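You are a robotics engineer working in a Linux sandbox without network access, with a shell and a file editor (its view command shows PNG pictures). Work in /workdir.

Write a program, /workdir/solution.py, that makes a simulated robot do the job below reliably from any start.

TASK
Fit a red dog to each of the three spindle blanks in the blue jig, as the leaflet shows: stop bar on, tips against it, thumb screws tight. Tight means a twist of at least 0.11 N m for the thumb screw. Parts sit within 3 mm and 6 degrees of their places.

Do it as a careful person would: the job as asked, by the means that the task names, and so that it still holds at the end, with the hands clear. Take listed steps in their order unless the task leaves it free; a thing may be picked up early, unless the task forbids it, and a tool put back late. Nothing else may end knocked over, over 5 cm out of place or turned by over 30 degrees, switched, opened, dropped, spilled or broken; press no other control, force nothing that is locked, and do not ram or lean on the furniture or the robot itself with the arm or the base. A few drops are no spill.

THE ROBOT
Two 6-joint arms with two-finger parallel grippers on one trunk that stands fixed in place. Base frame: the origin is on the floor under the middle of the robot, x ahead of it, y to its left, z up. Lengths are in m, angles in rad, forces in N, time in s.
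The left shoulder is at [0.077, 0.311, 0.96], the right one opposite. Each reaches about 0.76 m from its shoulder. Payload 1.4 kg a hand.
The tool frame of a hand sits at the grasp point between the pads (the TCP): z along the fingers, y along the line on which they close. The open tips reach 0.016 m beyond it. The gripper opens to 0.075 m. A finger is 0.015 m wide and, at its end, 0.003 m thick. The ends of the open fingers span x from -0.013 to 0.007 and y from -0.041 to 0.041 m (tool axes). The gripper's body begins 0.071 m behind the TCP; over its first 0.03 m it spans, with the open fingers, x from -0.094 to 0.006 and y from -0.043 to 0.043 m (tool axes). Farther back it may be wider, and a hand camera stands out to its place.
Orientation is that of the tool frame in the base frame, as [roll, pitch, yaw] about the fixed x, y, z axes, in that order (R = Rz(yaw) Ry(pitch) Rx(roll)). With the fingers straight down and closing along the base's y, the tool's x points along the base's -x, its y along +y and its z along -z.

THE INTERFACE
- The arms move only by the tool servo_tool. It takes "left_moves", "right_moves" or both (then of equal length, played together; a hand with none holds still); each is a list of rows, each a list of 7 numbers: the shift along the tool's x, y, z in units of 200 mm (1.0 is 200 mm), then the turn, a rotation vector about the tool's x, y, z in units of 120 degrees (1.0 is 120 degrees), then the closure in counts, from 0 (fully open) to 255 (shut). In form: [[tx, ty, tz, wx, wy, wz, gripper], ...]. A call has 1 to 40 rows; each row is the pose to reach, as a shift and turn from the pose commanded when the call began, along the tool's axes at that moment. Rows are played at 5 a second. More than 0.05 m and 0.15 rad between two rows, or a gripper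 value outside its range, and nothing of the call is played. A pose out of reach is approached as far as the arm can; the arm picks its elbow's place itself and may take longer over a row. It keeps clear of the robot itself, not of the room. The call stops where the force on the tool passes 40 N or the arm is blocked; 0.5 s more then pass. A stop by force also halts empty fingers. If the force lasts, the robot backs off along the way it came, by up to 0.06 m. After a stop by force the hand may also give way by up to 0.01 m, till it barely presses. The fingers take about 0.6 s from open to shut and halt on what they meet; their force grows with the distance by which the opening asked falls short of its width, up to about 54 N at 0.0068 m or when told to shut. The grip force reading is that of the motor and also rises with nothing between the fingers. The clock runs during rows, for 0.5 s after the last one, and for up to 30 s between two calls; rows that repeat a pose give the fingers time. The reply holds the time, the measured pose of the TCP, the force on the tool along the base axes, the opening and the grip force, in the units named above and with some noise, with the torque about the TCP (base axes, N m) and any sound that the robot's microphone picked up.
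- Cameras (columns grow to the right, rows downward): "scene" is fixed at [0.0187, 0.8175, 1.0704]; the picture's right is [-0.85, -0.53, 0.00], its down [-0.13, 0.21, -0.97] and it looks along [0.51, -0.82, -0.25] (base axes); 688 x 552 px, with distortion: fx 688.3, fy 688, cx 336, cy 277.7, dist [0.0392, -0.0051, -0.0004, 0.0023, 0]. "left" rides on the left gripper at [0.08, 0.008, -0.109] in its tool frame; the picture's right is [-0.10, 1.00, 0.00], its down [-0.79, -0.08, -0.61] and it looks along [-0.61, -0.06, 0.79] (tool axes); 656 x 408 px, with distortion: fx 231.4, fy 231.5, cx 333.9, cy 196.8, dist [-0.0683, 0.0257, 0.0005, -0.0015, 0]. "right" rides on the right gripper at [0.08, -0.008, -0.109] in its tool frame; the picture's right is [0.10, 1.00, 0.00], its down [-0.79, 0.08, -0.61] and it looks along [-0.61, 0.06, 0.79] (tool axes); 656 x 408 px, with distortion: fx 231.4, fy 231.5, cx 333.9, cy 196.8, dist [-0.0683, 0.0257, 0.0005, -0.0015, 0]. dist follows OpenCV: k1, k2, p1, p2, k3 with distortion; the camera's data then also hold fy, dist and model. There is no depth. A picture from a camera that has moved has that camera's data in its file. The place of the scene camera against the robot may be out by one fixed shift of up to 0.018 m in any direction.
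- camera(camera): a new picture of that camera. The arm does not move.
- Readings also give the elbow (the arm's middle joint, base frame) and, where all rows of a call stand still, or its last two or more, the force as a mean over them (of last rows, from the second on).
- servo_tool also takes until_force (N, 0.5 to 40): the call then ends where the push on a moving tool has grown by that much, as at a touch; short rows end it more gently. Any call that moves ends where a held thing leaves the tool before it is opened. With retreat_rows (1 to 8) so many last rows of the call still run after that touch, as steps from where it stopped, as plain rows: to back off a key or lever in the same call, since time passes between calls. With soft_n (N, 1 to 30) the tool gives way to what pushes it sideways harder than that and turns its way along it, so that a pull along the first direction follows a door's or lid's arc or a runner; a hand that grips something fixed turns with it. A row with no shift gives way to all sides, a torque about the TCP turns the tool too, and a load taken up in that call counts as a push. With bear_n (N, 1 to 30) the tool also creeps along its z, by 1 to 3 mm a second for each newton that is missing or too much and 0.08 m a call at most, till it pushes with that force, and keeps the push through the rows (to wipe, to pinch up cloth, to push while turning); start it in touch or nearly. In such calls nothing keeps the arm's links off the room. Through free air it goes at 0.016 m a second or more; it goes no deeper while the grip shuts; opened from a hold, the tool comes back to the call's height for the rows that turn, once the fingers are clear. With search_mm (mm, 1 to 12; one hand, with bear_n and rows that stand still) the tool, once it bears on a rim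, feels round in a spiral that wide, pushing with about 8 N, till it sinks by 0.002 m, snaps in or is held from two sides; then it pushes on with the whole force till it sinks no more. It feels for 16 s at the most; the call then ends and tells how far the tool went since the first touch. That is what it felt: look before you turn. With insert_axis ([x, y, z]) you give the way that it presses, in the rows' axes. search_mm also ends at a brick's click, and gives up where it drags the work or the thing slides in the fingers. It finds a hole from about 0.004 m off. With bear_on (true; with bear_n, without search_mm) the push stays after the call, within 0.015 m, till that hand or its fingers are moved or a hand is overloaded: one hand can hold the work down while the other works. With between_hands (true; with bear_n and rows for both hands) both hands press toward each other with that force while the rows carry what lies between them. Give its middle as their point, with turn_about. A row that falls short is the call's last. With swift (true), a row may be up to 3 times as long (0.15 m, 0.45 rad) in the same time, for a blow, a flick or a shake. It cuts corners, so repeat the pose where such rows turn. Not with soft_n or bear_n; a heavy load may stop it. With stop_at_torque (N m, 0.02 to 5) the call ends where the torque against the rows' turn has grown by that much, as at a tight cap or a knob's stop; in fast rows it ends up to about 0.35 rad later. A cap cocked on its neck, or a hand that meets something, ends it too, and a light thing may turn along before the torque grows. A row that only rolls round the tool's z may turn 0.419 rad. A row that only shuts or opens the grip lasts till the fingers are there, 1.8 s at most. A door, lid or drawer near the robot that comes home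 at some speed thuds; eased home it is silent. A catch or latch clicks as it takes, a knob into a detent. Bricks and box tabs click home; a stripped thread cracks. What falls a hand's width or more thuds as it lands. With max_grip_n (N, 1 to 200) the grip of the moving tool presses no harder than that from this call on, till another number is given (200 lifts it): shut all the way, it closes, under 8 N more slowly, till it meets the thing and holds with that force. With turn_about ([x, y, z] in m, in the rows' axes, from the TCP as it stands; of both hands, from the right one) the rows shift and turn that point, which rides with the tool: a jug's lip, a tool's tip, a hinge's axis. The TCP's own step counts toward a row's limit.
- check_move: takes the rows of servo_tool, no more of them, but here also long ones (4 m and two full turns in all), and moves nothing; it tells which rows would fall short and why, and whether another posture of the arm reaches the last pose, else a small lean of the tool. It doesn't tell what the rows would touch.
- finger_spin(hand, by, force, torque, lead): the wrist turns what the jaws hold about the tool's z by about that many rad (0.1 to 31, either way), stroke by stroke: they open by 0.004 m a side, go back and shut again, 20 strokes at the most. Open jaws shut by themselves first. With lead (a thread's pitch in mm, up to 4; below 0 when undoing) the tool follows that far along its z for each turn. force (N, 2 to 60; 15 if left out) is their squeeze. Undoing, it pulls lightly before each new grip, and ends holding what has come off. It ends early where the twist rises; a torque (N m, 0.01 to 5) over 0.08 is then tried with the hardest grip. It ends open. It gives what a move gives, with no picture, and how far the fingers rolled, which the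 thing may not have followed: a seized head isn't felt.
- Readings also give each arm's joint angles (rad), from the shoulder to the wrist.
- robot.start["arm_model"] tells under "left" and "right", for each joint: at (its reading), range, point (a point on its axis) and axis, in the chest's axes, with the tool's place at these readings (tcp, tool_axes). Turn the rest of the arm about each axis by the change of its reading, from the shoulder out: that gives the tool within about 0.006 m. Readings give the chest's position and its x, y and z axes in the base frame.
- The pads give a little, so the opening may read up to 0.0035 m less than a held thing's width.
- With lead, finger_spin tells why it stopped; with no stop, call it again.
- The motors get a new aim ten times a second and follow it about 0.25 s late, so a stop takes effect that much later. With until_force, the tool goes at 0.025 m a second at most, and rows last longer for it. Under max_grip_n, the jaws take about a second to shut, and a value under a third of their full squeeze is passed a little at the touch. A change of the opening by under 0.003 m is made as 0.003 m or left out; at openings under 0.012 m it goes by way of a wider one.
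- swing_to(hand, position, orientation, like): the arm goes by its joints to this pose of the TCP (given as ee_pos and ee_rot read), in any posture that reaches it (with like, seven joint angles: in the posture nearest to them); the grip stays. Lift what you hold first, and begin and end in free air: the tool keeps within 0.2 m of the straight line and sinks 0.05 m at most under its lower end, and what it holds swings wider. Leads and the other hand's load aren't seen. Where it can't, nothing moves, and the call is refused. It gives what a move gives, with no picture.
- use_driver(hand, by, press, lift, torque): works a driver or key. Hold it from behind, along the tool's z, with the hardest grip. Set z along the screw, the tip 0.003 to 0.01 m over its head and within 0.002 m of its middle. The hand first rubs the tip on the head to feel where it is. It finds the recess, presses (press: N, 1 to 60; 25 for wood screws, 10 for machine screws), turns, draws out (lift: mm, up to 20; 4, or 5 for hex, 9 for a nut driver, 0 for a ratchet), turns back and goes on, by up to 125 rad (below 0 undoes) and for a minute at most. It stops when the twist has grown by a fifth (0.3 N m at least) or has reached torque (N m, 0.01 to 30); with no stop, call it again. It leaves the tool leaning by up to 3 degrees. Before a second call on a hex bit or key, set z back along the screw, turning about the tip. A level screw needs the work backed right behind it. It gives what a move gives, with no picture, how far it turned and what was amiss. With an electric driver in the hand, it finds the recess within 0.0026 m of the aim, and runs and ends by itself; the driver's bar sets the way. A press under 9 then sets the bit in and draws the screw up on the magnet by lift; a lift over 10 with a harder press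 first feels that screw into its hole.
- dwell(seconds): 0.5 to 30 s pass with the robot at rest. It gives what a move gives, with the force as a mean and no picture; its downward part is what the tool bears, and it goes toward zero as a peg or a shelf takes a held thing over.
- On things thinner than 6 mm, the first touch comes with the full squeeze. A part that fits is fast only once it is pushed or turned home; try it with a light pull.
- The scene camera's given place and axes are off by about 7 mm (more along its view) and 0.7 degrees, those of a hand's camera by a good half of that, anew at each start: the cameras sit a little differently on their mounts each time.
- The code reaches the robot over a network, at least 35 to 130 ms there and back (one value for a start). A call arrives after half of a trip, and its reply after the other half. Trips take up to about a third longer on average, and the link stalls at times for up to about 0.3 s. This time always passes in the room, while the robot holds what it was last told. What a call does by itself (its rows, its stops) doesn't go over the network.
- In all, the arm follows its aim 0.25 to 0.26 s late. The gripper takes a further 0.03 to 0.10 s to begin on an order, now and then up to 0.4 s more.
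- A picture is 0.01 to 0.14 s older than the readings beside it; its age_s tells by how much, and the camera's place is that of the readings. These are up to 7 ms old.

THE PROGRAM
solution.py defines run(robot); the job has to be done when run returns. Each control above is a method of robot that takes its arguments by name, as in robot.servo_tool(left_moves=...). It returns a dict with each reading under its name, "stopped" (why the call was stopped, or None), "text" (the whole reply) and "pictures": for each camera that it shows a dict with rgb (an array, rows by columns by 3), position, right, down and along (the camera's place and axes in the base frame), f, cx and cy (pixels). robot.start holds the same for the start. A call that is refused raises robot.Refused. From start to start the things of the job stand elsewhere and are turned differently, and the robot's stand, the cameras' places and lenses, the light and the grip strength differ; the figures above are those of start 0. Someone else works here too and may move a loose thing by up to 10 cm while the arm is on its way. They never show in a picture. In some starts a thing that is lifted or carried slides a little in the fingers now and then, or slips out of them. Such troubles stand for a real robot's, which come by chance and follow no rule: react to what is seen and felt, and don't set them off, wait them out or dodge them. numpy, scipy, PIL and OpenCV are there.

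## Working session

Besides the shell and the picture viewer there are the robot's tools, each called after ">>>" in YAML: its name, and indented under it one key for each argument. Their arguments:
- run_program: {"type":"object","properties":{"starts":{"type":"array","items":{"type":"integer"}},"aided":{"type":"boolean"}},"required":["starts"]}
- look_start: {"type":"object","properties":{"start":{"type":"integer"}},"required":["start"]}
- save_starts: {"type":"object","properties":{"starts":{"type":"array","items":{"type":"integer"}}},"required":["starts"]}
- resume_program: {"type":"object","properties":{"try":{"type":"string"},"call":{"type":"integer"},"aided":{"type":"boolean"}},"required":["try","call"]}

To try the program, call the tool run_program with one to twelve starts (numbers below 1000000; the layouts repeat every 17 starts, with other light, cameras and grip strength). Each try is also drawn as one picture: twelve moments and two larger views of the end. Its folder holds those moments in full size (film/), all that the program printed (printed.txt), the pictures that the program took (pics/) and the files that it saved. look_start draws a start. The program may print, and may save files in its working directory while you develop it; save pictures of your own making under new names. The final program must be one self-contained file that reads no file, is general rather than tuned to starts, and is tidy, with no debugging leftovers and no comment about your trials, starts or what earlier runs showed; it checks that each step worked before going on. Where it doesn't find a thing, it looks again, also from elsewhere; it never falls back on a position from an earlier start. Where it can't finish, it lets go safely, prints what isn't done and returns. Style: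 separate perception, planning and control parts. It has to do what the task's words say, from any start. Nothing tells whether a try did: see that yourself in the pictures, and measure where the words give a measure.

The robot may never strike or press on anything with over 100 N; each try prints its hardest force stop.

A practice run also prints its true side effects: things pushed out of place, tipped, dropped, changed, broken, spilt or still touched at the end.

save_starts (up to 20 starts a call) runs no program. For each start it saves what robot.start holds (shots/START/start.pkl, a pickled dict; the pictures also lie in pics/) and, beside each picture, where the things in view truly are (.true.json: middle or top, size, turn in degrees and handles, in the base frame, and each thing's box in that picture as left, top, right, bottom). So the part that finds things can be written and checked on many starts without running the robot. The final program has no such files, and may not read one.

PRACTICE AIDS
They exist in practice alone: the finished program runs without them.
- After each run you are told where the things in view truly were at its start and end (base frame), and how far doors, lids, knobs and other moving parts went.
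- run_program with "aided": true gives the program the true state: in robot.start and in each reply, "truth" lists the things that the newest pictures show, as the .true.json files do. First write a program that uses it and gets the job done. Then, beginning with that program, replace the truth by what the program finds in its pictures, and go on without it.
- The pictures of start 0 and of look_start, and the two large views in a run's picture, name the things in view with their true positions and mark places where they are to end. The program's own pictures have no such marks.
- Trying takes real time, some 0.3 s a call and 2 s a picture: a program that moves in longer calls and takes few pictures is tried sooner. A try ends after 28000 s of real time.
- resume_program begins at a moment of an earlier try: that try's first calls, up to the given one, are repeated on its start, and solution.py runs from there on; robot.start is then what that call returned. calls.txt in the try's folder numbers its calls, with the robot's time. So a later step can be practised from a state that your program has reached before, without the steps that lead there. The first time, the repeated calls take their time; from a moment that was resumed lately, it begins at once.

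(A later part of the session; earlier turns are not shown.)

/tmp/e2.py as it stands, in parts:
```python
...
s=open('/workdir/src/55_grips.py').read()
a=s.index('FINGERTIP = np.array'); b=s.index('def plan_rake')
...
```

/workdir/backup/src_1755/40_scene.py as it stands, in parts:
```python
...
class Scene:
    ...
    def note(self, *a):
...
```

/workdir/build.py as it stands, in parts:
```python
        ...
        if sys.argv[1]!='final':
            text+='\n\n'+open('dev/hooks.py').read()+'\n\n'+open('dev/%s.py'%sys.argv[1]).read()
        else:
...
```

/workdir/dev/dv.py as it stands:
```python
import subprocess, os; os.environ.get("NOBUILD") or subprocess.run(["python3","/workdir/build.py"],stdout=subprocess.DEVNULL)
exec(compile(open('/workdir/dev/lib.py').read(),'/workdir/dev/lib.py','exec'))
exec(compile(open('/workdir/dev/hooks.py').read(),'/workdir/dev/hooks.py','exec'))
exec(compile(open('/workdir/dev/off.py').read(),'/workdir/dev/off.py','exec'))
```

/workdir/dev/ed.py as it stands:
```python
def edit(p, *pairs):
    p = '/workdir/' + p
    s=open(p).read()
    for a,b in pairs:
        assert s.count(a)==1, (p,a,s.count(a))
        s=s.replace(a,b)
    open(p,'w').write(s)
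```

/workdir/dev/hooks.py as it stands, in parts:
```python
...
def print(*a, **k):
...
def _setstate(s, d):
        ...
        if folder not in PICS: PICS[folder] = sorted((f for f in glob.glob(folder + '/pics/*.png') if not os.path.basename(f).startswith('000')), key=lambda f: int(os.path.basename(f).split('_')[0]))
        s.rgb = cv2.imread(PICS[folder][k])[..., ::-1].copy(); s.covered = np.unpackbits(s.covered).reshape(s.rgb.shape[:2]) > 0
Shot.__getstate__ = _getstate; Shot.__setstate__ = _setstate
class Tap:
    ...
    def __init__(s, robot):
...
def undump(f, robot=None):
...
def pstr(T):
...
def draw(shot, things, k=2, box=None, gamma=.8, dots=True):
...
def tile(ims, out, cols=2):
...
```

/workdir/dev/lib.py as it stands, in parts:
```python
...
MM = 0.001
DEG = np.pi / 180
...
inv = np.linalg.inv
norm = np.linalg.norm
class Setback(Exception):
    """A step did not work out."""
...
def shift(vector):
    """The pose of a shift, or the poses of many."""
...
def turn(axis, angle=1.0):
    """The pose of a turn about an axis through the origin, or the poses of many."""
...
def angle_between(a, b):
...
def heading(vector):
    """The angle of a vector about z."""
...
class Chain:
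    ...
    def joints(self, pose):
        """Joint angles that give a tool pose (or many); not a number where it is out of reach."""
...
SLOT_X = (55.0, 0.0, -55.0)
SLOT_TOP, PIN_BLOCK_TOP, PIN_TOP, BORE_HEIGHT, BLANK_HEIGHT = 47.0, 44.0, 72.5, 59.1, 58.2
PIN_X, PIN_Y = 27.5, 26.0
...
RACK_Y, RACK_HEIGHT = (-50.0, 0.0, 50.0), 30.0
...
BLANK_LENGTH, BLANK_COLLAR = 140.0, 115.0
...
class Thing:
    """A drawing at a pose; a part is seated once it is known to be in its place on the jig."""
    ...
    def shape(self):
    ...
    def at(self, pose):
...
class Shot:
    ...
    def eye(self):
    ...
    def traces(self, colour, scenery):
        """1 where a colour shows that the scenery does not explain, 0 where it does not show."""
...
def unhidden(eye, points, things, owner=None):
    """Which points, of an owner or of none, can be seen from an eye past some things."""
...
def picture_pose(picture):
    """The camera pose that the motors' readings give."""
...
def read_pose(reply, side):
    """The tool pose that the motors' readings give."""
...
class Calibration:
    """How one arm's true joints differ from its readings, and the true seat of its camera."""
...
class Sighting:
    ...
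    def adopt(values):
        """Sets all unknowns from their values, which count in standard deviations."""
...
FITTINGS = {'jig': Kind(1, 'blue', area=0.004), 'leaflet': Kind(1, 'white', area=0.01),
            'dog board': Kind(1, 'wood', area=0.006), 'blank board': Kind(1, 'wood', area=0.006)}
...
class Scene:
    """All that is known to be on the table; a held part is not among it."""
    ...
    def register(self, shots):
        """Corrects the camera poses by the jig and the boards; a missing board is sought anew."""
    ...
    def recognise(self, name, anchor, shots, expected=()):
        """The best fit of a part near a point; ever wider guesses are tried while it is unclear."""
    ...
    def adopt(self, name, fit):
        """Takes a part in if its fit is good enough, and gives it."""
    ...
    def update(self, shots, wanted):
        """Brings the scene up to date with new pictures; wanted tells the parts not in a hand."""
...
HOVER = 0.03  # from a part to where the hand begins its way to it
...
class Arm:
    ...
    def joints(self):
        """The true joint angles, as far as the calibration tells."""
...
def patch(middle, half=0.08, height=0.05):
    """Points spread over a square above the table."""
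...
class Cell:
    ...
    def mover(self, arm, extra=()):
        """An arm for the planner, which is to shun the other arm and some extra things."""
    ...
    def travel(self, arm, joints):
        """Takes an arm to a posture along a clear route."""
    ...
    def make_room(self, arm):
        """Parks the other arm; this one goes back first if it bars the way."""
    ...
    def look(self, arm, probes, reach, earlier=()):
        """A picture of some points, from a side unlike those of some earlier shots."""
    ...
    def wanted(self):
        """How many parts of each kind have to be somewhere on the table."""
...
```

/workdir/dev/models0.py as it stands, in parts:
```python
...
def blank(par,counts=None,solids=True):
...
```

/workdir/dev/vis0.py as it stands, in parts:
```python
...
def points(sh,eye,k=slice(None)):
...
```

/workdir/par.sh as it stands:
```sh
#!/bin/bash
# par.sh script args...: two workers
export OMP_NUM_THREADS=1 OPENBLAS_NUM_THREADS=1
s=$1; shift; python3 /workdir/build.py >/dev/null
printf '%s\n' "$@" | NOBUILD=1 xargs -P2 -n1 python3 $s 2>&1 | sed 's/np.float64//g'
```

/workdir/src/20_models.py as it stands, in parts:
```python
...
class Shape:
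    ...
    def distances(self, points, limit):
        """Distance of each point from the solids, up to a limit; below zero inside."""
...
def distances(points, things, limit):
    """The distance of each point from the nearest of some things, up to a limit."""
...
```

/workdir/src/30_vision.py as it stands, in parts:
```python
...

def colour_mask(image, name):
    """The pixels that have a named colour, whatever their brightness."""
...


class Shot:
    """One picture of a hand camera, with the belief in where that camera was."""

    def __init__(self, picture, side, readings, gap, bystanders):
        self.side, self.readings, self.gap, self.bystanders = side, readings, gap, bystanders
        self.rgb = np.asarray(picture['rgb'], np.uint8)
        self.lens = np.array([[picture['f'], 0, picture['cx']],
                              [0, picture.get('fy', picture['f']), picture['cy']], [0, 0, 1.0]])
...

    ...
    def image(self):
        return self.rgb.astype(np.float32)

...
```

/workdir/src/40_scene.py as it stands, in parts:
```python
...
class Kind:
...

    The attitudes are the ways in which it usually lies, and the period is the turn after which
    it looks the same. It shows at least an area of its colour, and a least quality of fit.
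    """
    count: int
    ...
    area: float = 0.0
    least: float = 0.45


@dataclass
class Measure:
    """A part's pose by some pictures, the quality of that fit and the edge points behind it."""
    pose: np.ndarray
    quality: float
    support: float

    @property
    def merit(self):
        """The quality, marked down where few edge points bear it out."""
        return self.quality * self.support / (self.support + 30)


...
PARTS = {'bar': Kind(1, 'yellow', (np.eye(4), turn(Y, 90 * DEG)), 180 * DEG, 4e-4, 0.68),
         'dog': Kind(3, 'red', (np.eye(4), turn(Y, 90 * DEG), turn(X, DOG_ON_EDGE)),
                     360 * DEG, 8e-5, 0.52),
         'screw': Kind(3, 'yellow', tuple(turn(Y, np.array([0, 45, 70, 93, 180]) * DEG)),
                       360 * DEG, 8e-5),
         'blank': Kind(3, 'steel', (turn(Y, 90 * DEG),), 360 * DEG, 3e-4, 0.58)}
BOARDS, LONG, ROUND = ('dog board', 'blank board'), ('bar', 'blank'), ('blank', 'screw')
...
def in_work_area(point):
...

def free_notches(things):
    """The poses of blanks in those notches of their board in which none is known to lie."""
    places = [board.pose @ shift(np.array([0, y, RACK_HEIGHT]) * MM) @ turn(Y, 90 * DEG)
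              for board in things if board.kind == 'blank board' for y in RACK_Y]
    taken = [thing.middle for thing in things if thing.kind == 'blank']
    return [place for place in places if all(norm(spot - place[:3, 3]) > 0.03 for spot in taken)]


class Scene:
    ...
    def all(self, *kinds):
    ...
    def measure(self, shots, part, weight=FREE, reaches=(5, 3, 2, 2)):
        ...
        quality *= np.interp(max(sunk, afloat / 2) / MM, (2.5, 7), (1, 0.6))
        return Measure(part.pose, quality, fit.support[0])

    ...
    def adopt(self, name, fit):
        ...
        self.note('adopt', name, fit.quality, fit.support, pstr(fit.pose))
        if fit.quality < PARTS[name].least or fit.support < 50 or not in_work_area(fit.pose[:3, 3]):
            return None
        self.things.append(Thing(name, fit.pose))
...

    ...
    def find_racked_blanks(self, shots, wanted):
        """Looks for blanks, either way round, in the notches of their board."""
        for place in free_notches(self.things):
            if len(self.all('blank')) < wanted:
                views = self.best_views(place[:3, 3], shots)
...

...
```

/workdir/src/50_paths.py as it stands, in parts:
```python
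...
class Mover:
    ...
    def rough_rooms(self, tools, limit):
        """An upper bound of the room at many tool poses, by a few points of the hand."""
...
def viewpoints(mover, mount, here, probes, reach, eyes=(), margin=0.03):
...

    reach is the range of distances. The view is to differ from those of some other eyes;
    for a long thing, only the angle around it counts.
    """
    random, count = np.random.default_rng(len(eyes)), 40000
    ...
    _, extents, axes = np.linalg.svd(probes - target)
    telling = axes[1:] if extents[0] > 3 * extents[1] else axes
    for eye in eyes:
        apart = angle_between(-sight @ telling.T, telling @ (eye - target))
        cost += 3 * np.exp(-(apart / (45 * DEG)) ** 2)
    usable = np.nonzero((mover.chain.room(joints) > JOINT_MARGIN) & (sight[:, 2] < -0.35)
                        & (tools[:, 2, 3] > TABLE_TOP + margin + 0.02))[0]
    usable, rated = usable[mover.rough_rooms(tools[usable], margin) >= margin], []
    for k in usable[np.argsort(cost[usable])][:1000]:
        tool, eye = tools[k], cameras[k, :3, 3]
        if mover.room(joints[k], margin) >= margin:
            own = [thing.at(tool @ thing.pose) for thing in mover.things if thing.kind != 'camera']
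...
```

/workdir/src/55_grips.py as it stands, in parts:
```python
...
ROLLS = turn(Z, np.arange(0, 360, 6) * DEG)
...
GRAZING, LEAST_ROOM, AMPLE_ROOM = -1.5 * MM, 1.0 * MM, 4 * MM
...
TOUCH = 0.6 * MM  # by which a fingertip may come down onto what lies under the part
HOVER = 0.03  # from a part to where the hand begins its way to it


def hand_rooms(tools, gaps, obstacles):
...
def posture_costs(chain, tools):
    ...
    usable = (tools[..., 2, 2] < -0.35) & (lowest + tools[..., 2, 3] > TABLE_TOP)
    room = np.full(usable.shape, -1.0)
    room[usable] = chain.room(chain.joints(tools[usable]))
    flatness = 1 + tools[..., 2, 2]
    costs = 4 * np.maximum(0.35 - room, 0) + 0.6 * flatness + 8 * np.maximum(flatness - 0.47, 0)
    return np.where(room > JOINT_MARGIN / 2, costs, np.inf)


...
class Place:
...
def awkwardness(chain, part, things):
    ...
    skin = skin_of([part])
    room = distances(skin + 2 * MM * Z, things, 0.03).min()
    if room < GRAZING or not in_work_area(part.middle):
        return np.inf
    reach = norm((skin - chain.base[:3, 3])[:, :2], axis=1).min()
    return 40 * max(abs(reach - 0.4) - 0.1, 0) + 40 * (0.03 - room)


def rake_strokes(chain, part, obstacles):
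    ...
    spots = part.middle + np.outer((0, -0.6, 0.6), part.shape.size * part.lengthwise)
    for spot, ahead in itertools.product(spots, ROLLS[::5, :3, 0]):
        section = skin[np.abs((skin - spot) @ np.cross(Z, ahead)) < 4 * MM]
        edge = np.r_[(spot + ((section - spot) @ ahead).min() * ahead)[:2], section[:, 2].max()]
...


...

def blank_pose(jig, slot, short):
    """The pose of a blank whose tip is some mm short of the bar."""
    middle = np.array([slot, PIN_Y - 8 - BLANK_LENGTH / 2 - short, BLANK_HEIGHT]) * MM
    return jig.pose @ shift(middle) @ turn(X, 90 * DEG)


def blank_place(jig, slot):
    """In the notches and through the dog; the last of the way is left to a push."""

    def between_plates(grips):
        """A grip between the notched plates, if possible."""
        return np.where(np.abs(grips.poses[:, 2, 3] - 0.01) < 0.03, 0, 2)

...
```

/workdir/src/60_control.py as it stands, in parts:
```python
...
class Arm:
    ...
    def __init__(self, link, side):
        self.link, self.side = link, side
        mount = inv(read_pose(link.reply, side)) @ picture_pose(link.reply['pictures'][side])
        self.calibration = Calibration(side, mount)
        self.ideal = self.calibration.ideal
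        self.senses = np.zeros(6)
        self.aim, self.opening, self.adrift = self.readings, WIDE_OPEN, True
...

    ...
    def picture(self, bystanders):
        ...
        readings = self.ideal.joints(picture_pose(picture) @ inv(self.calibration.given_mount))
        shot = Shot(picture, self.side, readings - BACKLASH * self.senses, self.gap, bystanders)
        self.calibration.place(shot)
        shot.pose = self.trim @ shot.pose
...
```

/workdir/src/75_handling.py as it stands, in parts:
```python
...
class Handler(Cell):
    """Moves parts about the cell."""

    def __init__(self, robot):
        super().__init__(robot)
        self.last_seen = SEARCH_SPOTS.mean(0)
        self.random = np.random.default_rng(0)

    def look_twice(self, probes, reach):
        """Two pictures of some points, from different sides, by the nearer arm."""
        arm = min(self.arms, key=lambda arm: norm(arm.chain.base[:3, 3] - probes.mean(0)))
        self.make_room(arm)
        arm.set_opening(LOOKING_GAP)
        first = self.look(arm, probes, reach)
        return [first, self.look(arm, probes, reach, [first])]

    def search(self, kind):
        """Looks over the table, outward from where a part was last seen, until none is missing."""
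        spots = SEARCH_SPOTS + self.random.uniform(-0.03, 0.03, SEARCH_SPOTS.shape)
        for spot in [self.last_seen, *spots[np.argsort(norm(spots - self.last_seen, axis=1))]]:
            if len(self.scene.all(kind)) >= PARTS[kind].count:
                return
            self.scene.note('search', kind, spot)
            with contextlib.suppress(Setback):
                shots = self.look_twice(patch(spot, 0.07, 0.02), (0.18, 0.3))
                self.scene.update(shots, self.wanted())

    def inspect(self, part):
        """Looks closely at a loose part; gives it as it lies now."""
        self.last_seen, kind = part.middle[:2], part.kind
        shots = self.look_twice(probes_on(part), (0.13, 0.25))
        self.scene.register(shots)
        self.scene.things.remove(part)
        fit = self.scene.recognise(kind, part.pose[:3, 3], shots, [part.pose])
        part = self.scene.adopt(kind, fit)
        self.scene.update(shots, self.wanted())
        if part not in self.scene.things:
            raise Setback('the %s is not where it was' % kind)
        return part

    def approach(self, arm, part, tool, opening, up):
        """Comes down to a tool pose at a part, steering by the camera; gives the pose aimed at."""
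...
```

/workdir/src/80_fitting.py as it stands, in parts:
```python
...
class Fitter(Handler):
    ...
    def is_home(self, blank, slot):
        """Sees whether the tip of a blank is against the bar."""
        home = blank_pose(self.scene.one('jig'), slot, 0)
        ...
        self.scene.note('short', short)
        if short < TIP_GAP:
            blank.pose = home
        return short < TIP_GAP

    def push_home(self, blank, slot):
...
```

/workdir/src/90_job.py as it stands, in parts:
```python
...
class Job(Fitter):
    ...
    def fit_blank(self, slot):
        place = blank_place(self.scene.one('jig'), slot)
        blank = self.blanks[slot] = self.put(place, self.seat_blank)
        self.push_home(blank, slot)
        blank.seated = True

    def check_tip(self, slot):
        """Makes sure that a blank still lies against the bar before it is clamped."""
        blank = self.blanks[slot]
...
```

View /workdir/start0/pics/000_left.png

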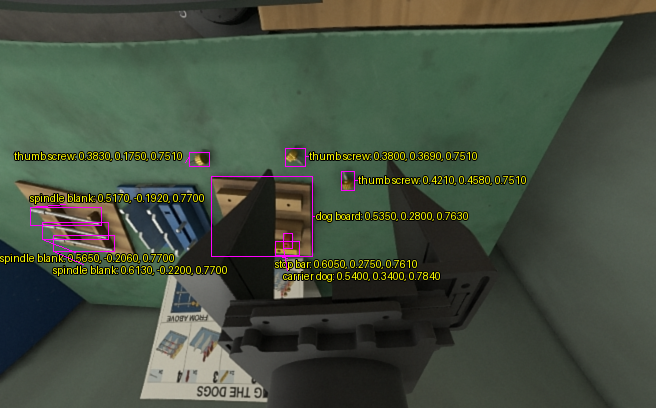

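```bash
cd /workdir; cp -r src backup/src8; python3 - <<'EOF'
exec(open('/workdir/dev/ed.py').read())
edit('src/30_vision.py',
('''def colour_mask(image, name):''','''def white_balance(picture):
    """Gains that undo a hand camera's colour cast, by the grey gripper at the picture's foot."""
    red, _, blue = np.asarray(picture['rgb'])[-80:, 270:400].mean((0, 1))
    return np.float32((1.05 * blue / red) ** (0.43 * (X - Z)))


def colour_mask(image, name):'''),
('''    def __init__(self, picture, side, readings, gap, bystanders):
        self.side, self.readings, self.gap, self.bystanders = side, readings, gap, bystanders
        self.rgb = np.asarray(picture['rgb'], np.uint8)
''','''    def __init__(self, picture, balance, side, readings, gap, bystanders):
        self.side, self.readings, self.gap, self.bystanders = side, readings, gap, bystanders
        self.rgb, self.balance = np.asarray(picture['rgb'], np.uint8), balance
'''),
("return self.rgb.astype(np.float32)","return self.rgb * self.balance"))
edit('src/60_control.py',
('''        mount = inv(read_pose(link.reply, side)) @ picture_pose(link.reply['pictures'][side])
        self.calibration = Calibration(side, mount)
        self.ideal = self.calibration.ideal
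''','''        picture = link.reply['pictures'][side]
        self.calibration = Calibration(side, inv(read_pose(link.reply, side)) @ picture_pose(picture))
        self.ideal, self.balance = self.calibration.ideal, white_balance(picture)
'''),
('''        shot = Shot(picture, self.side, readings - BACKLASH * self.senses, self.gap, bystanders)
''','''        readings -= BACKLASH * self.senses
        shot = Shot(picture, self.balance, self.side, readings, self.gap, bystanders)
'''))
edit('src/40_scene.py',
('''    it looks the same. It shows at least an area of its colour, and a least quality of fit.
''','''    it looks the same. It shows at least an area of its colour, and a fit of it has a least
    quality and a least support, which is a number of edge points.
'''),
('''    least: float = 0.45

''','''    least: float = 0.45
    support: int = 50

'''),
('''    """A part's pose by some pictures, the quality of that fit and the edge points behind it."""
    pose: np.ndarray
    quality: float
    support: float

    @property
    def merit(self):
        """The quality, marked down where few edge points bear it out."""
        return self.quality * self.support / (self.support + 30)
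''','''    """A part's pose by some pictures, with the quality and the support of that fit."""
    kind: Kind
    pose: np.ndarray
    quality: float
    support: float

    @property
    def merit(self):
        """The quality, marked down where few edge points bear it out."""
        return self.quality * self.support / (self.support + 0.6 * self.kind.support)

    @property
    def convincing(self):
        return (self.quality >= self.kind.least and self.support >= self.kind.support
                and in_work_area(self.pose[:3, 3]))
'''),
("3e-4, 0.58)}","3e-4, 0.54, 175)}"),
("return Measure(part.pose, quality, fit.support[0])","return Measure(PARTS[part.kind], part.pose, quality, fit.support[0])"),
('''        if fit.quality < PARTS[name].least or fit.support < 50 or not in_work_area(fit.pose[:3, 3]):
''','''        if not fit.convincing:
'''),
('''def free_notches(things):
    """The poses of blanks in those notches of their board in which none is known to lie."""
    places = [board.pose @ shift(np.array([0, y, RACK_HEIGHT]) * MM) @ turn(Y, 90 * DEG)
              for board in things if board.kind == 'blank board' for y in RACK_Y]
''','''def blank_pose(jig, slot, short):
    """The pose of a blank whose tip is some mm short of the bar."""
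    middle = np.array([slot, PIN_Y - 8 - BLANK_LENGTH / 2 - short, BLANK_HEIGHT]) * MM
    return jig.pose @ shift(middle) @ turn(X, 90 * DEG)


def free_notches(things, jigs=()):
    """Poses of blanks in the notches of their board, and of some jigs, where none is known."""
    places = [board.pose @ shift(np.array([0, y, RACK_HEIGHT]) * MM) @ turn(Y, 90 * DEG)
              for board in things if board.kind == 'blank board' for y in RACK_Y]
    places += [blank_pose(jig, slot, 20) for jig in jigs for slot in SLOT_X]
'''),
('''        """Looks for blanks, either way round, in the notches of their board."""
        for place in free_notches(self.things):
''','''        """Looks for blanks, either way round, in the notches of their board and of the jig."""
        for place in free_notches(self.things, self.all('jig')):
'''))
edit('src/55_grips.py',
('''def blank_pose(jig, slot, short):
    """The pose of a blank whose tip is some mm short of the bar."""
    middle = np.array([slot, PIN_Y - 8 - BLANK_LENGTH / 2 - short, BLANK_HEIGHT]) * MM
    return jig.pose @ shift(middle) @ turn(X, 90 * DEG)


''',''))
edit('dev/hooks.py',
("s.covered = np.unpackbits(s.covered).reshape(s.rgb.shape[:2]) > 0","s.covered = np.unpackbits(s.covered).reshape(s.rgb.shape[:2]) > 0\n        if 'balance' not in d: s.balance = white_balance({'rgb': cv2.imread(folder + '/pics/000_%s.png' % s.side)[..., ::-1]}) if not os.environ.get('NOBAL') else np.ones(3, np.float32)"))
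EOF
grep -n "Shot(" dev/*.py | grep -v "^dev/lib" | cut -c1-160; sed -n 90,140p dev/hooks.py | cut -c1-220; cat dev/x_all.py; cat /tmp/sv.py
```

```text
dev/off.py:5:        s=Shot(r,r['side'],r['joints'],r['gap'],[Thing(*b) for b in r['by']]); s.truth=r['truth']; S.append(s)
dev/t9.py:10:    r=arm.ideal.joints(picture_pose(p)@inv(c.given_mount)); sh=Shot(p,'left',r,0.0105,[]); c.place(sh); P0=sh.pose

RESUME = '/workdir/dev/resume.txt'
def begin(robot, make):
    """dev: wraps the robot, loads a checkpoint when resuming"""
    tap = Tap(robot); global TAP; TAP = tap
    if robot.start.get('clock', 0) > 1:
        f = open(RESUME).read().strip(); job = undump(f, tap); job.__class__ = make; job.arms[0].link.reply = robot.start; tap.n = int(f.split('ck_')[1].split('.')[0].split('_')[0]); print('resumed', f, 'clock', tap.cloc
    else: job = make(tap)
    return tap, job
def checkpoint(job, tag=''):
    if sys.exc_info()[0] not in (None, Setback): print('EXC', traceback.format_exc()[-700:])
    dump(job, 'ck_%d_%s.pkl' % (TAP.n, tag)); print('checkpoint', TAP.n, tag, 'clock', TAP.clock, 'cpu %.0f' % time.process_time(), flush=True)
_shoot = Cell.shoot
def _tapped(s, arm):
    sh = _shoot(s, arm); sh.truth = TAP.truth; sh.n = TAP.n; sh.pic = (os.getcwd(), len(TAP.shots)); TAP.shots.append(None); return sh
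Cell.shoot = _tapped

def _fmt(x):
    if isinstance(x, np.ndarray) and x.shape == (6,) and np.abs(x[3:]).max() < 0.2: return tstr(x)
    if isinstance(x, (float, np.floating)): return '%.4g' % x
    if isinstance(x, (list, tuple)): return '(' + ' '.join(_fmt(y) for y in x) + ')'
    return str(x)
QUIET = {'sight', 'fitting', 'leaflet'}
def _note(s, *a):
    if a[0] not in QUIET and 'TAP' in globals(): print('#%d' % TAP.n, *[_fmt(x) for x in a], flush=True)
Scene.note = _note
_track = Scene.track
def _tracked(s, shots, part, *a, **k):
    if 'TAP' in globals(): dump((s, shots, part, a, k), 'tr_%03d.pkl' % TAP.n)
    ok = _track(s, shots, part, *a, **k)
    if 'TAP' in globals() and DRAW:
        tile([draw(sh, s.others(part) + [part], 3, around(sh, part.middle, 90)) for sh in shots], 'tr_%03d.jpg' % TAP.n, len(shots))
    return ok
DRAW = True
Scene.track = _tracked
def injig(cell, pose):
    return inv(cell.scene.one('jig').pose) @ pose

def _dumping(cls, name):
    f = getattr(cls, name)
    def g(s, *a, **k):
        if 'TAP' in globals(): dump((s, a, k), '%s_%03d_%d.pkl' % (name, TAP.n, next(_COUNT)))
        return f(s, *a, **k)
    setattr(cls, name, g)
_COUNT = itertools.count()
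for _n in DUMPED if 'DUMPED' in globals() else ('recognise',): _dumping(Scene, _n)

_follow = Arm.follow
def _followed(s, *legs, **k):
    q0 = s.joints
    _follow(s, *legs, **k)
TIME_LIMIT = 3300
def run(robot):
    tap, job = begin(robot, Job); QUIET.update(('locate', 'track')); crash = ''
    try:
        if 'RECOVER' in globals() or job.setbacks: job.recover()
        undone = job.work(); job.stand_back(); checkpoint(job, 'end')
    except Exception: crash = traceback.format_exc(); checkpoint(job, 'fail'); undone = ['crash']
    builtins.print(digest(NOTES)[-1100:], crash[-900:])
    builtins.print('SUMMARY', 'not done: %s' % undone[:1] if undone else 'all done', 'clock', tap.clock, 'cpu %.0f' % time.process_time(), 'MB', __import__('resource').getrusage(0).ru_maxrss // 1024)
exec(open('/workdir/dev/dv.py').read())
import sys,resource
for n in sys.argv[1:]:
    t=time.process_time()
    old,shots,cals=undump('/tmp/pt%s.pkl'%n); cals=list(cals.values()) if isinstance(cals,dict) else cals
    cell=Cell.__new__(Cell); cell.scene=Scene(); cell.scene.note=lambda *a:None
    cell.arms=[types.SimpleNamespace(side=c.side,calibration=Calibration(c.side,c.given_mount),load=None) for c in cals]
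    for arm in cell.arms:
        own=[s for s in shots if s.side==arm.side]
        arm.calibration.fit_mount(own[:3])
        for s in own: cell.take_in(arm,s)
    for s in shots: cell.arms[SIDES.index(s.side)].calibration.place(s)
    t1=time.process_time()
    cell.scene.find_leaflet(shots); cell.scene.update(shots,cell.wanted())
    T=truth_of(shots)
    print(n,len(shots),{k:len(cell.scene.all(k)) for k in list(FITTINGS)+list(PARTS)},compare(cell.scene,T,tol=4) if T else '', 'cpu %.0f+%.0f'%(t1-t,time.process_time()-t1),'MB',resource.getrusage(0).ru_maxrss//1024,flush=True)
```

```bash
cd /workdir; python3 - <<'EOF'
exec(open('/workdir/dev/ed.py').read())
edit('src/75_handling.py',
('''    """Moves parts about the cell."""

    def __init__(self, robot):
        super().__init__(robot)
        self.last_seen = SEARCH_SPOTS.mean(0)
        self.random = np.random.default_rng(0)

    def look_twice(self, probes, reach):
        """Two pictures of some points, from different sides, by the nearer arm."""
        arm = min(self.arms, key=lambda arm: norm(arm.chain.base[:3, 3] - probes.mean(0)))
        self.make_room(arm)
        arm.set_opening(LOOKING_GAP)
        first = self.look(arm, probes, reach)
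        return [first, self.look(arm, probes, reach, [first])]

    def search(self, kind):
        """Looks over the table, outward from where a part was last seen, until none is missing."""
        spots = SEARCH_SPOTS + self.random.uniform(-0.03, 0.03, SEARCH_SPOTS.shape)
        for spot in [self.last_seen, *spots[np.argsort(norm(spots - self.last_seen, axis=1))]]:
            if len(self.scene.all(kind)) >= PARTS[kind].count:
                return
            self.scene.note('search', kind, spot)
            with contextlib.suppress(Setback):
                shots = self.look_twice(patch(spot, 0.07, 0.02), (0.18, 0.3))
                self.scene.update(shots, self.wanted())

    def inspect(self, part):
        """Looks closely at a loose part; gives it as it lies now."""
        self.last_seen, kind = part.middle[:2], part.kind
        shots = self.look_twice(probes_on(part), (0.13, 0.25))
        self.scene.register(shots)
        self.scene.things.remove(part)
        fit = self.scene.recognise(kind, part.pose[:3, 3], shots, [part.pose])
        part = self.scene.adopt(kind, fit)
        self.scene.update(shots, self.wanted())
        if part not in self.scene.things:
            raise Setback('the %s is not where it was' % kind)
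        return part

    def approach(self, arm, part, tool, opening, up):
        """Comes down to a tool pose at a part, steering by the camera; gives the pose aimed at."""
        self.make_room(arm)
        approach = inv(part.pose) @ tool
        arm.trim = np.eye(4)
        self.travel(arm, arm.joints_for(shift(HOVER * up) @ tool))
        arm.set_opening(opening)
''','''    """Moves parts about the cell.

    So as not to look in vain twice, it counts its searches of each spot since it last gripped
    a part, and keeps the pictures of an inspection that failed.
    """

    def __init__(self, robot):
        super().__init__(robot)
        self.last_seen = SEARCH_SPOTS.mean(0)
        self.searches, self.unclear = np.zeros(len(SEARCH_SPOTS)), []
        self.random = np.random.default_rng(0)

    def look_twice(self, probes, reach, earlier=()):
        """Two pictures of some points by the nearer arm, unlike each other and some earlier ones."""
        arm = min(self.arms, key=lambda arm: norm(arm.chain.base[:3, 3] - probes.mean(0)))
        self.make_room(arm)
        arm.set_opening(LOOKING_GAP)
        first = self.look(arm, probes, reach, earlier)
        return [first, self.look(arm, probes, reach, [first, *earlier])]

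    def search(self, kind):
        """Looks over the table, outward from where a part was last seen, until none is missing."""
        spot = self.last_seen
        for _ in range(len(SEARCH_SPOTS) + 1):
            if len(self.scene.all(kind)) >= PARTS[kind].count:
                return
            self.scene.note('search', kind, spot)
            with contextlib.suppress(Setback):
                shots = self.look_twice(patch(spot, 0.07, 0.02), (0.18, 0.3))
                self.scene.update(shots, self.wanted())
            if len(self.scene.all(kind)) < PARTS[kind].count:
                k = np.argmin(norm(SEARCH_SPOTS - self.last_seen, axis=1) + self.searches)
                spot = SEARCH_SPOTS[k] + self.random.uniform(-0.03, 0.03, 2)
                self.searches[k] += 1

    def inspect(self, part):
        """Looks closely at a loose part; gives it as it lies now."""
        self.last_seen, kind = part.middle[:2], part.kind
        shots = self.look_twice(probes_on(part), (0.13, 0.25), self.unclear)
        self.scene.register(shots)
        self.scene.things.remove(part)
        fit = self.scene.recognise(kind, part.pose[:3, 3], shots, [part.pose])
        part = self.scene.adopt(kind, fit)
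        self.scene.update(shots, self.wanted())
        self.unclear = [] if part in self.scene.things else shots
        if self.unclear:
            raise Setback('the %s is not where it was' % kind)
        return part

    def approach(self, arm, part, tool, opening, up):
        """Comes down to a tool pose at a part, steering by the camera; gives the pose aimed at."""
        self.make_room(arm)
        approach = inv(part.pose) @ tool
        arm.set_opening(opening)
        arm.trim = np.eye(4)
        self.travel(arm, arm.joints_for(shift(HOVER * up) @ tool))
'''),
('''        self.scene.things.remove(part)
        miss = np.clip(''','''        self.scene.things.remove(part)
        self.searches[:] = 0
        miss = np.clip('''))
edit('src/90_job.py',
('''        blank = self.blanks[slot]
        blank.seated = blank.seated and self.is_home(blank, slot)
        if not blank.seated:
            self.fit_blank(slot)
''','''        blank = self.blanks[slot]
        if not blank.seated:
            self.fit_blank(slot)
        elif not self.is_home(blank, slot):
            self.push_home(blank, slot)
'''),
('''        blank = self.blanks[slot] = self.put(place, self.seat_blank)
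        self.push_home(blank, slot)
        blank.seated = True
''','''        self.blanks[slot] = self.put(place, self.seat_blank)
        self.push_home(self.blanks[slot], slot)
'''))
edit('src/80_fitting.py',
('''        if short < TIP_GAP:
            blank.pose = home
        return short < TIP_GAP
''','''        blank.seated = short < TIP_GAP
        if blank.seated:
            blank.pose = home
        return blank.seated
'''),
('''"""Sees whether the tip of a blank is against the bar."""''','''"""Sees whether the tip of a blank is against the bar; it then counts as seated."""'''))
EOF
grep -n "opening\|closure" src/60_control.py | head -20
```

```text
39:        self.aim, self.opening, self.adrift = self.readings, WIDE_OPEN, True
102:        closure = round(255 * (1 - float(self.opening) / WIDE_OPEN))
103:        return [[*(move[3:] / 0.2).tolist(), *(move[:3] / (120 * DEG)).tolist(), closure]
199:    def set_opening(self, opening, force=None):
201:        self.opening = min(opening, WIDE_OPEN)
202:        rows = 3 + int(abs(opening - self.gap) / 0.025)
```

```bash
cd /workdir; python3 - <<'EOF'
exec(open('/workdir/dev/ed.py').read())
edit('src/50_paths.py',
('''    reach is the range of distances. The view is to differ from those of some other eyes;
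    for a long thing, only the angle around it counts.
''','''    reach is the range of distances. The view is to differ from those of some other eyes.
    A long thing is best seen broadside, and only the angle around it counts.
'''),
('''    telling = axes[1:] if extents[0] > 3 * extents[1] else axes
    for eye in eyes:
        apart = angle_between(-sight @ telling.T, telling @ (eye - target))
''','''    if extents[0] > 3 * extents[1]:
        cost, axes = cost + 1.5 * (sight @ axes[0]) ** 2, axes[1:]
    for eye in eyes:
        apart = angle_between(-sight @ axes.T, axes @ (eye - target))
'''),
('''    usable, rated = usable[mover.rough_rooms(tools[usable], margin) >= margin], []
''','''    usable, rated = usable[mover.rough_rooms(tools[usable], margin) >= margin], []
    fittings = [thing for thing in mover.obstacles if thing.kind in FITTINGS]
    cost[usable] += 2 * ~unhidden(target, cameras[usable, :3, 3], fittings)
'''))
edit('src/55_grips.py',
('''    room = distances(skin + 2 * MM * Z, things, 0.03).min()
    if room < GRAZING or not in_work_area(part.middle):
''','''    rooms = distances(skin + 2 * MM * Z, things, 0.03)
    if rooms.min() < 2 * GRAZING or not in_work_area(part.middle):
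'''),
("+ 40 * (0.03 - room)","- 100 * rooms.mean()"),
('''    for spot, ahead in itertools.product(spots, ROLLS[::5, :3, 0]):
''','''    directions = (turn(Z, heading(part.lengthwise)) @ ROLLS[::5])[:, :3, 0]
    for spot, ahead in itertools.product(spots, directions):
'''),
('''    room = np.full(usable.shape, -1.0)
    room[usable] = chain.room(chain.joints(tools[usable]))
    flatness = 1 + tools[..., 2, 2]
    costs = 4 * np.maximum(0.35 - room, 0) + 0.6 * flatness + 8 * np.maximum(flatness - 0.47, 0)
    return''','''    joints = np.full((*usable.shape, 6), np.nan)
    joints[usable] = chain.joints(tools[usable])
    room, flatness = chain.room(joints), 1 + tools[..., 2, 2]
    costs = 4 * np.maximum(0.35 - room, 0) + 0.6 * flatness + 8 * np.maximum(flatness - 0.47, 0)
    costs += 12 * np.maximum(WRIST_ASKEW - np.sin(joints[..., 4]), 0)
    return'''),
('''HOVER = 0.03  # from a part to where the hand begins its way to it
''','''HOVER = 0.03  # from a part to where the hand begins its way to it
WRIST_ASKEW = 0.6  # the sine below which two axes of the wrist are too nearly in line
'''))
EOF
cat /tmp/r2.py; sed -n '/def hides/,/return/p' src/20_models.py; ls runs/042_start51/ck_* runs/042_start47/ck_*
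```

```text
exec(open('/workdir/dev/dv.py').read())
import glob,time
f=sorted(glob.glob('runs/035_start24/ck_*finding*.pkl'))[0]
Shot.__setstate__=lambda s,d: s.__dict__.update(d)
job=undump(f); sc=job.scene; bar=sc.one('bar'); print(pstr(bar.pose))
obst=sc.others(bar)+[FURNITURE]
for att,nm in ((np.eye(4),'stand'),(turn(Y,90*DEG),'flat')):
  for yaw in (0,45,90):
    for x in (.68,.70,.74,.76,.78,.80,.82):
        p=bar.at(on_table('bar',(x,.31),turn(Z,yaw*DEG)@att)); t0=time.time()
        path,c=plan_rake(job.chains[0],p,obst)
        if path is None: print(nm,yaw,x,'--'); continue
        tip=carry(path[0],FINGERTIP)
        print(nm,yaw,x,'cost %.1f'%c,'tip',((tip-p.middle)*1e3).round(),'stroke',((path[1]-path[0])[:3,3]*1e3).round(),'tilt %.0f'%np.degrees(angle_between(path[0][:3,2],-Z)),'toolx',path[0][:3,0],job.chains[0].joints(path[0]),'%.1fs'%(time.time()-t0),flush=True)
    def hides(self, eye, points, swell):
        """Which points the solids hide from an eye, all in the shape's frame."""
        hidden = np.zeros(len(points), bool)
        rays = points - eye
        lengths = norm(rays, axis=1) + 1e-9
        for planes, (centre, radius) in zip(self.solids, self.spheres):
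            along = np.clip(rays @ (centre - eye) / lengths ** 2, 0, 1)
            near = np.nonzero(norm(eye + along[:, None] * rays - centre, axis=1)
                              < radius + abs(swell))[0]
            if len(near):
                slope = rays[near] @ planes[:, :3].T
                slope[slope == 0] = 1e-12
                crossing = (swell - planes[:, :3] @ eye - planes[:, 3]) / slope
                enters = np.where(slope < 0, crossing, 0).max(1)
                leaves = np.where(slope > 0, crossing, 1).min(1)
                hidden[near] |= np.maximum(enters, 0) < np.minimum(leaves, 1)
        return hidden
runs/042_start47/ck_108_stop_bar.pkl
runs/042_start47/ck_1090_near_thumb_screw.pkl
runs/042_start47/ck_1091_end.pkl
runs/042_start47/ck_143_far_dog.pkl
runs/042_start47/ck_188_middle_dog.pkl
runs/042_start47/ck_223_near_dog.pkl
runs/042_start47/ck_269_far_blank.pkl
runs/042_start47/ck_322_middle_blank.pkl
runs/042_start47/ck_373_near_blank.pkl
runs/042_start47/ck_380_far_tip.pkl
runs/042_start47/ck_586_far_thumb_screw.pkl
runs/042_start47/ck_594_middle_tip.pkl
runs/042_start47/ck_602_setback.pkl
runs/042_start47/ck_64_finding_the_things.pkl
runs/042_start47/ck_674_setback.pkl
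runs/042_start47/ck_886_middle_thumb_screw.pkl
runs/042_start47/ck_894_near_tip.pkl
runs/042_start51/ck_108_setback.pkl
runs/042_start51/ck_1109_middle_thumb_screw.pkl
runs/042_start51/ck_1116_near_tip.pkl
runs/042_start51/ck_1374_near_thumb_screw.pkl
runs/042_start51/ck_1375_end.pkl
runs/042_start51/ck_172_setback.pkl
runs/042_start51/ck_209_setback.pkl
runs/042_start51/ck_280_stop_bar.pkl
runs/042_start51/ck_323_far_dog.pkl
runs/042_start51/ck_368_middle_dog.pkl
runs/042_start51/ck_409_near_dog.pkl
runs/042_start51/ck_466_far_blank.pkl
runs/042_start51/ck_523_middle_blank.pkl
runs/042_start51/ck_580_near_blank.pkl
runs/042_start51/ck_587_far_tip.pkl
runs/042_start51/ck_619_setback.pkl
runs/042_start51/ck_64_finding_the_things.pkl
runs/042_start51/ck_839_far_thumb_screw.pkl
runs/042_start51/ck_846_middle_tip.pkl
runs/042_start51/ck_917_setback.pkl
runs/042_start51/ck_98_setback.pkl
```

```bash
cd /workdir; cat > /tmp/t1.py <<'EOF'
exec(open('/workdir/dev/dv.py').read())
import glob,re
Scene.note=lambda *a:None
run=sys.argv[1]
old={}
for l in open('runs/%s/notes.txt'%run):
    m=re.match(r'#(\d+) adopt (\w+) (\S+) (\d+) (\[.*?\])',l)
    if m: old.setdefault(int(m[1]),[]).append((m[2],float(m[3]),int(m[4]),np.array(m[5][1:-1].split(),float)))
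fs=sorted(glob.glob('runs/%s/recognise_*.pkl'%run),key=lambda f:int(f.split('_')[-1][:-4]))
for f in fs[:45]:
    scene,args,kw=undump(f); n=int(f.split('_')[-2])
    fit=scene.recognise(*args,**kw); p=fit.pose[:3,3]*1e3
    o=min([x for x in old[n] if x[0]==args[0]],key=lambda x:norm(x[3]-p))
    if abs(fit.quality-o[1])>0.04 or norm(o[3]-p)>2 or not fit.convincing:
        print(run,f.split('/')[-1][10:-4],args[0],'old %.2f %d'%o[1:3],'new %.2f %d'%(fit.quality,fit.support),'OK' if fit.convincing else 'no',p.round(0),'moved %.0f'%norm(o[3]-p),flush=True)
print(run,len(fs),'done')
EOF
timeout 570 ./par.sh /tmp/t1.py 042_start49 042_start40 042_start47 042_start44 042_start45
```

```text
042_start49 237_11 blank old 0.64 423 new 0.70 419 OK [ 524. -299.  770.] moved 0
042_start49 337_13 blank old 0.85 429 new 0.77 440 OK [ 618. -333.  770.] moved 0
042_start40 361_13 blank old 0.55 445 new 0.61 445 OK [ 560. -219.  770.] moved 0
042_start49 632_15 screw old 0.73 369 new 0.78 369 OK [370. 150. 751.] moved 0
042_start40 361_14 blank old 0.55 445 new 0.62 445 OK [ 560. -219.  770.] moved 0
042_start49 829_16 blank old 0.60 172 new 0.78 371 OK [484. -73. 798.] moved 161
042_start40 361_15 blank old 0.55 445 new 0.61 445 OK [ 560. -219.  770.] moved 0
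042_start49 842_17 blank old 0.14 377 new 0.43 186 no [ 695. -134.  786.] moved 196
042_start40 361_16 blank old 0.54 110 new 0.48 134 no [ 510. -593.  752.] moved 13
042_start49 842_18 blank old 0.47 85 new 0.25 4 no [ 593. -404.  822.] moved 88
042_start40 378_17 blank old 0.57 446 new 0.68 446 OK [ 560. -218.  770.] moved 0
042_start49 852_19 blank old 0.55 155 new 0.15 368 no [ 787. -300.  804.] moved 163
042_start49 852_20 blank old 0.08 87 new 0.07 27 no [ 562. -318.  848.] moved 75
042_start40 378_18 blank old 0.57 448 new 0.65 448 OK [ 560. -219.  770.] moved 0
042_start49 862_21 blank old 0.72 99 new 0.41 126 no [ 419. -485.  796.] moved 150
042_start40 378_19 blank old 0.57 446 new 0.66 446 OK [ 560. -218.  770.] moved 0
042_start49 869_22 blank old 0.08 197 new 0.11 107 no [ 531. -321.  861.] moved 95
042_start49 869_23 blank old 0.53 101 new 0.02 139 no [ 520. -404.  797.] moved 73
042_start40 378_20 blank old 0.87 82 new 0.46 139 no [ 486. -485.  769.] moved 25
042_start49 879_24 blank old 0.66 125 new 0.61 148 no [ 356. -596.  758.] moved 31
042_start40 388_21 blank old 0.46 342 new 0.47 321 no [ 471. -514.  802.] moved 8
042_start49 886_25 blank old 0.16 235 new 0.25 299 no [ 276. -612.  773.] moved 21
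042_start40 388_22 blank old 0.46 342 new 0.51 335 no [ 475. -516.  798.] moved 3
042_start49 910_26 blank old 0.15 118 new 0.05 89 no [ 542. -340.  754.] moved 28
042_start40 388_23 blank old 0.46 342 new 0.43 202 no [ 458. -541.  752.] moved 54
042_start49 917_27 blank old 0.68 147 new 0.60 204 no [ 195. -291.  752.] moved 54
042_start49 917_28 blank old 0.34 193 new 0.05 155 no [ 654. -341.  760.] moved 33
042_start40 398_24 blank old 0.40 235 new 0.45 415 no [ 374. -558.  745.] moved 92
042_start49 917_29 blank old 0.66 177 new 0.70 179 OK [ 239. -223.  787.] moved 27
042_start49 924_30 blank old 0.64 75 new 0.55 345 no [ 184. -245.  744.] moved 80
042_start49 938_31 blank old 0.28 48 new 0.12 204 no [ 199. -260.  785.] moved 70
042_start40 29 done
042_start49 938_32 blank old 0.66 142 new 0.65 178 OK [408. -83. 773.] moved 19
042_start49 948_33 blank old 0.34 211 new 0.16 196 no [ 449. -133.  753.] moved 103
042_start49 948_34 blank old 0.30 90 new 0.29 217 no [446. -33. 745.] moved 69
042_start49 948_35 blank old 0.20 91 new 0.12 128 no [ 626. -314.  810.] moved 45
042_start49 958_36 blank old 0.41 181 new 0.33 170 no [ 498. -341.  815.] moved 62
042_start49 958_37 blank old 0.52 127 new 0.48 145 no [ 345. -635.  749.] moved 25
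042_start49 958_38 blank old 0.30 134 new 0.52 205 no [ 435. -400.  800.] moved 61
042_start49 958_39 blank old 0.30 134 new 0.55 112 no [ 530. -540.  764.] moved 138
042_start49 968_40 blank old 0.50 263 new 0.52 317 no [ 333. -585.  799.] moved 4
042_start49 968_41 blank old 0.50 263 new 0.51 430 no [ 307. -616.  746.] moved 70
042_start47 231_11 blank old 0.71 437 new 0.76 439 OK [ 506. -230.  770.] moved 0
042_start49 985_42 blank old 0.11 71 new 0.10 116 no [ 486. -318.  825.] moved 66
042_start47 276_12 blank old 0.78 403 new 0.88 403 OK [ 456. -235.  770.] moved 0
042_start49 999_43 blank old 0.35 179 new 0.43 143 no [ 480. -485.  790.] moved 51
042_start47 329_13 blank old 0.82 409 new 0.87 409 OK [ 407. -241.  770.] moved 0
042_start47 602_15 screw old 0.00 256 new 0.00 338 no [390. 163. 759.] moved 4
042_start49 1006_44 blank old 0.19 38 new 0.13 128 no [ 505. -366.  846.] moved 74
042_start49 61 done
042_start47 21 done
042_start44 206_11 screw old 0.23 137 new 0.30 160 no [454. 194. 760.] moved 5
042_start45 259_12 blank old 0.90 346 new 0.23 227 no [544.  42. 799.] moved 48
042_start44 404_15 screw old 0.63 72 new 0.48 63 OK [458. 197. 760.] moved 5
042_start44 20 done
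042_start45 27 done
```

```bash
cd /workdir; grep -v locate runs/042_start45/notes.txt | sed -n '/#2[3-7][0-9] /p' | cut -c1-160; cat > /tmp/t2.py <<'EOF'
exec(open('/workdir/dev/dv.py').read())
from PIL import Image
Scene.note=lambda *a:None
ims=[]
for f in sys.argv[1:]:
    scene,args,kw=undump('runs/'+f+'.pkl'); fit=scene.recognise(*args,**kw); part=Thing(args[0],fit.pose); print(f,fit.quality,fit.support,pstr(fit.pose))
    for s in args[2][:2]:
        ims.append(draw(s,[part],k=0.75)); ims.append(Image.fromarray((s.traces('steel',scene.things)*255).astype('uint8')).convert('RGB').resize((492,306)))
tile(ims,'/tmp/a.png',4)
EOF
python3 /tmp/t2.py 042_start45/recognise_259_12 042_start49/recognise_917_29 042_start49/recognise_938_32 042_start49/recognise_968_41 042_start40/recognise_388_22
```

```text
#243 approach rot [-0.17 -0.2   0.19] mm [ 2.61  1.44 -0.03]
#244 gap 0.0069 0.008 rot [-0.05 -0.03  0.2 ] mm [ 2.08  1.76 -0.27]
#246 hold ((0.84 82) (0.73 60) (0.67 70) (0.81 16)) rot [ 0.09 -0.17  0.15] mm [ 1.69 -0.23 -0.5 ]
   [#247 servo_tool: stopped in row 9 (left hand): the held thing left the tool; the commanded pose is now the measured one]
#252 search blank [0.59 0.08]
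#259 adopt blank 0.08316 117 [ 514.4 -114.7  775.9] rpy [ 179.9   88.7 -126.3]
#259 adopt blank 0.2663 297 [480.9  90.  815.2] rpy [-178.5   16.9  -35.3]
#259 adopt blank 0.9017 346 [589.9  39.6 785.3] rpy [179.3  54.1 105.5]
#266 adopt blank 0.8321 399 [589.5  39.6 785.5] rpy [179.4  54.2 105.5]
#266 plan left 1.954 True [-11.    0.  -14.2] rpy [ 0. 48.  0.] (0.59 1.08 1.06 0.56 1.77 -1.15)
042_start45/recognise_259_12 0.2316931244040766 227.0 [544.2  41.8 799.4] rpy [178.8  68.7 162.3]
042_start49/recognise_917_29 0.7039106145251397 179.0 [ 239.2 -222.8  786.6] rpy [-179.    53.   -19.2]
042_start49/recognise_938_32 0.6460674157303371 178.0 [408.1 -83.2 773. ] rpy [ 174.7   71.  -122.2]
042_start49/recognise_968_41 0.5128299967636044 430.0 [ 307.2 -616.1  746.2] rpy [ -0.   89.3 179. ]
042_start40/recognise_388_22 0.5074626865671642 335.0 [ 474.6 -516.5  798.3] rpy [179.1  37.6 107.2]
```

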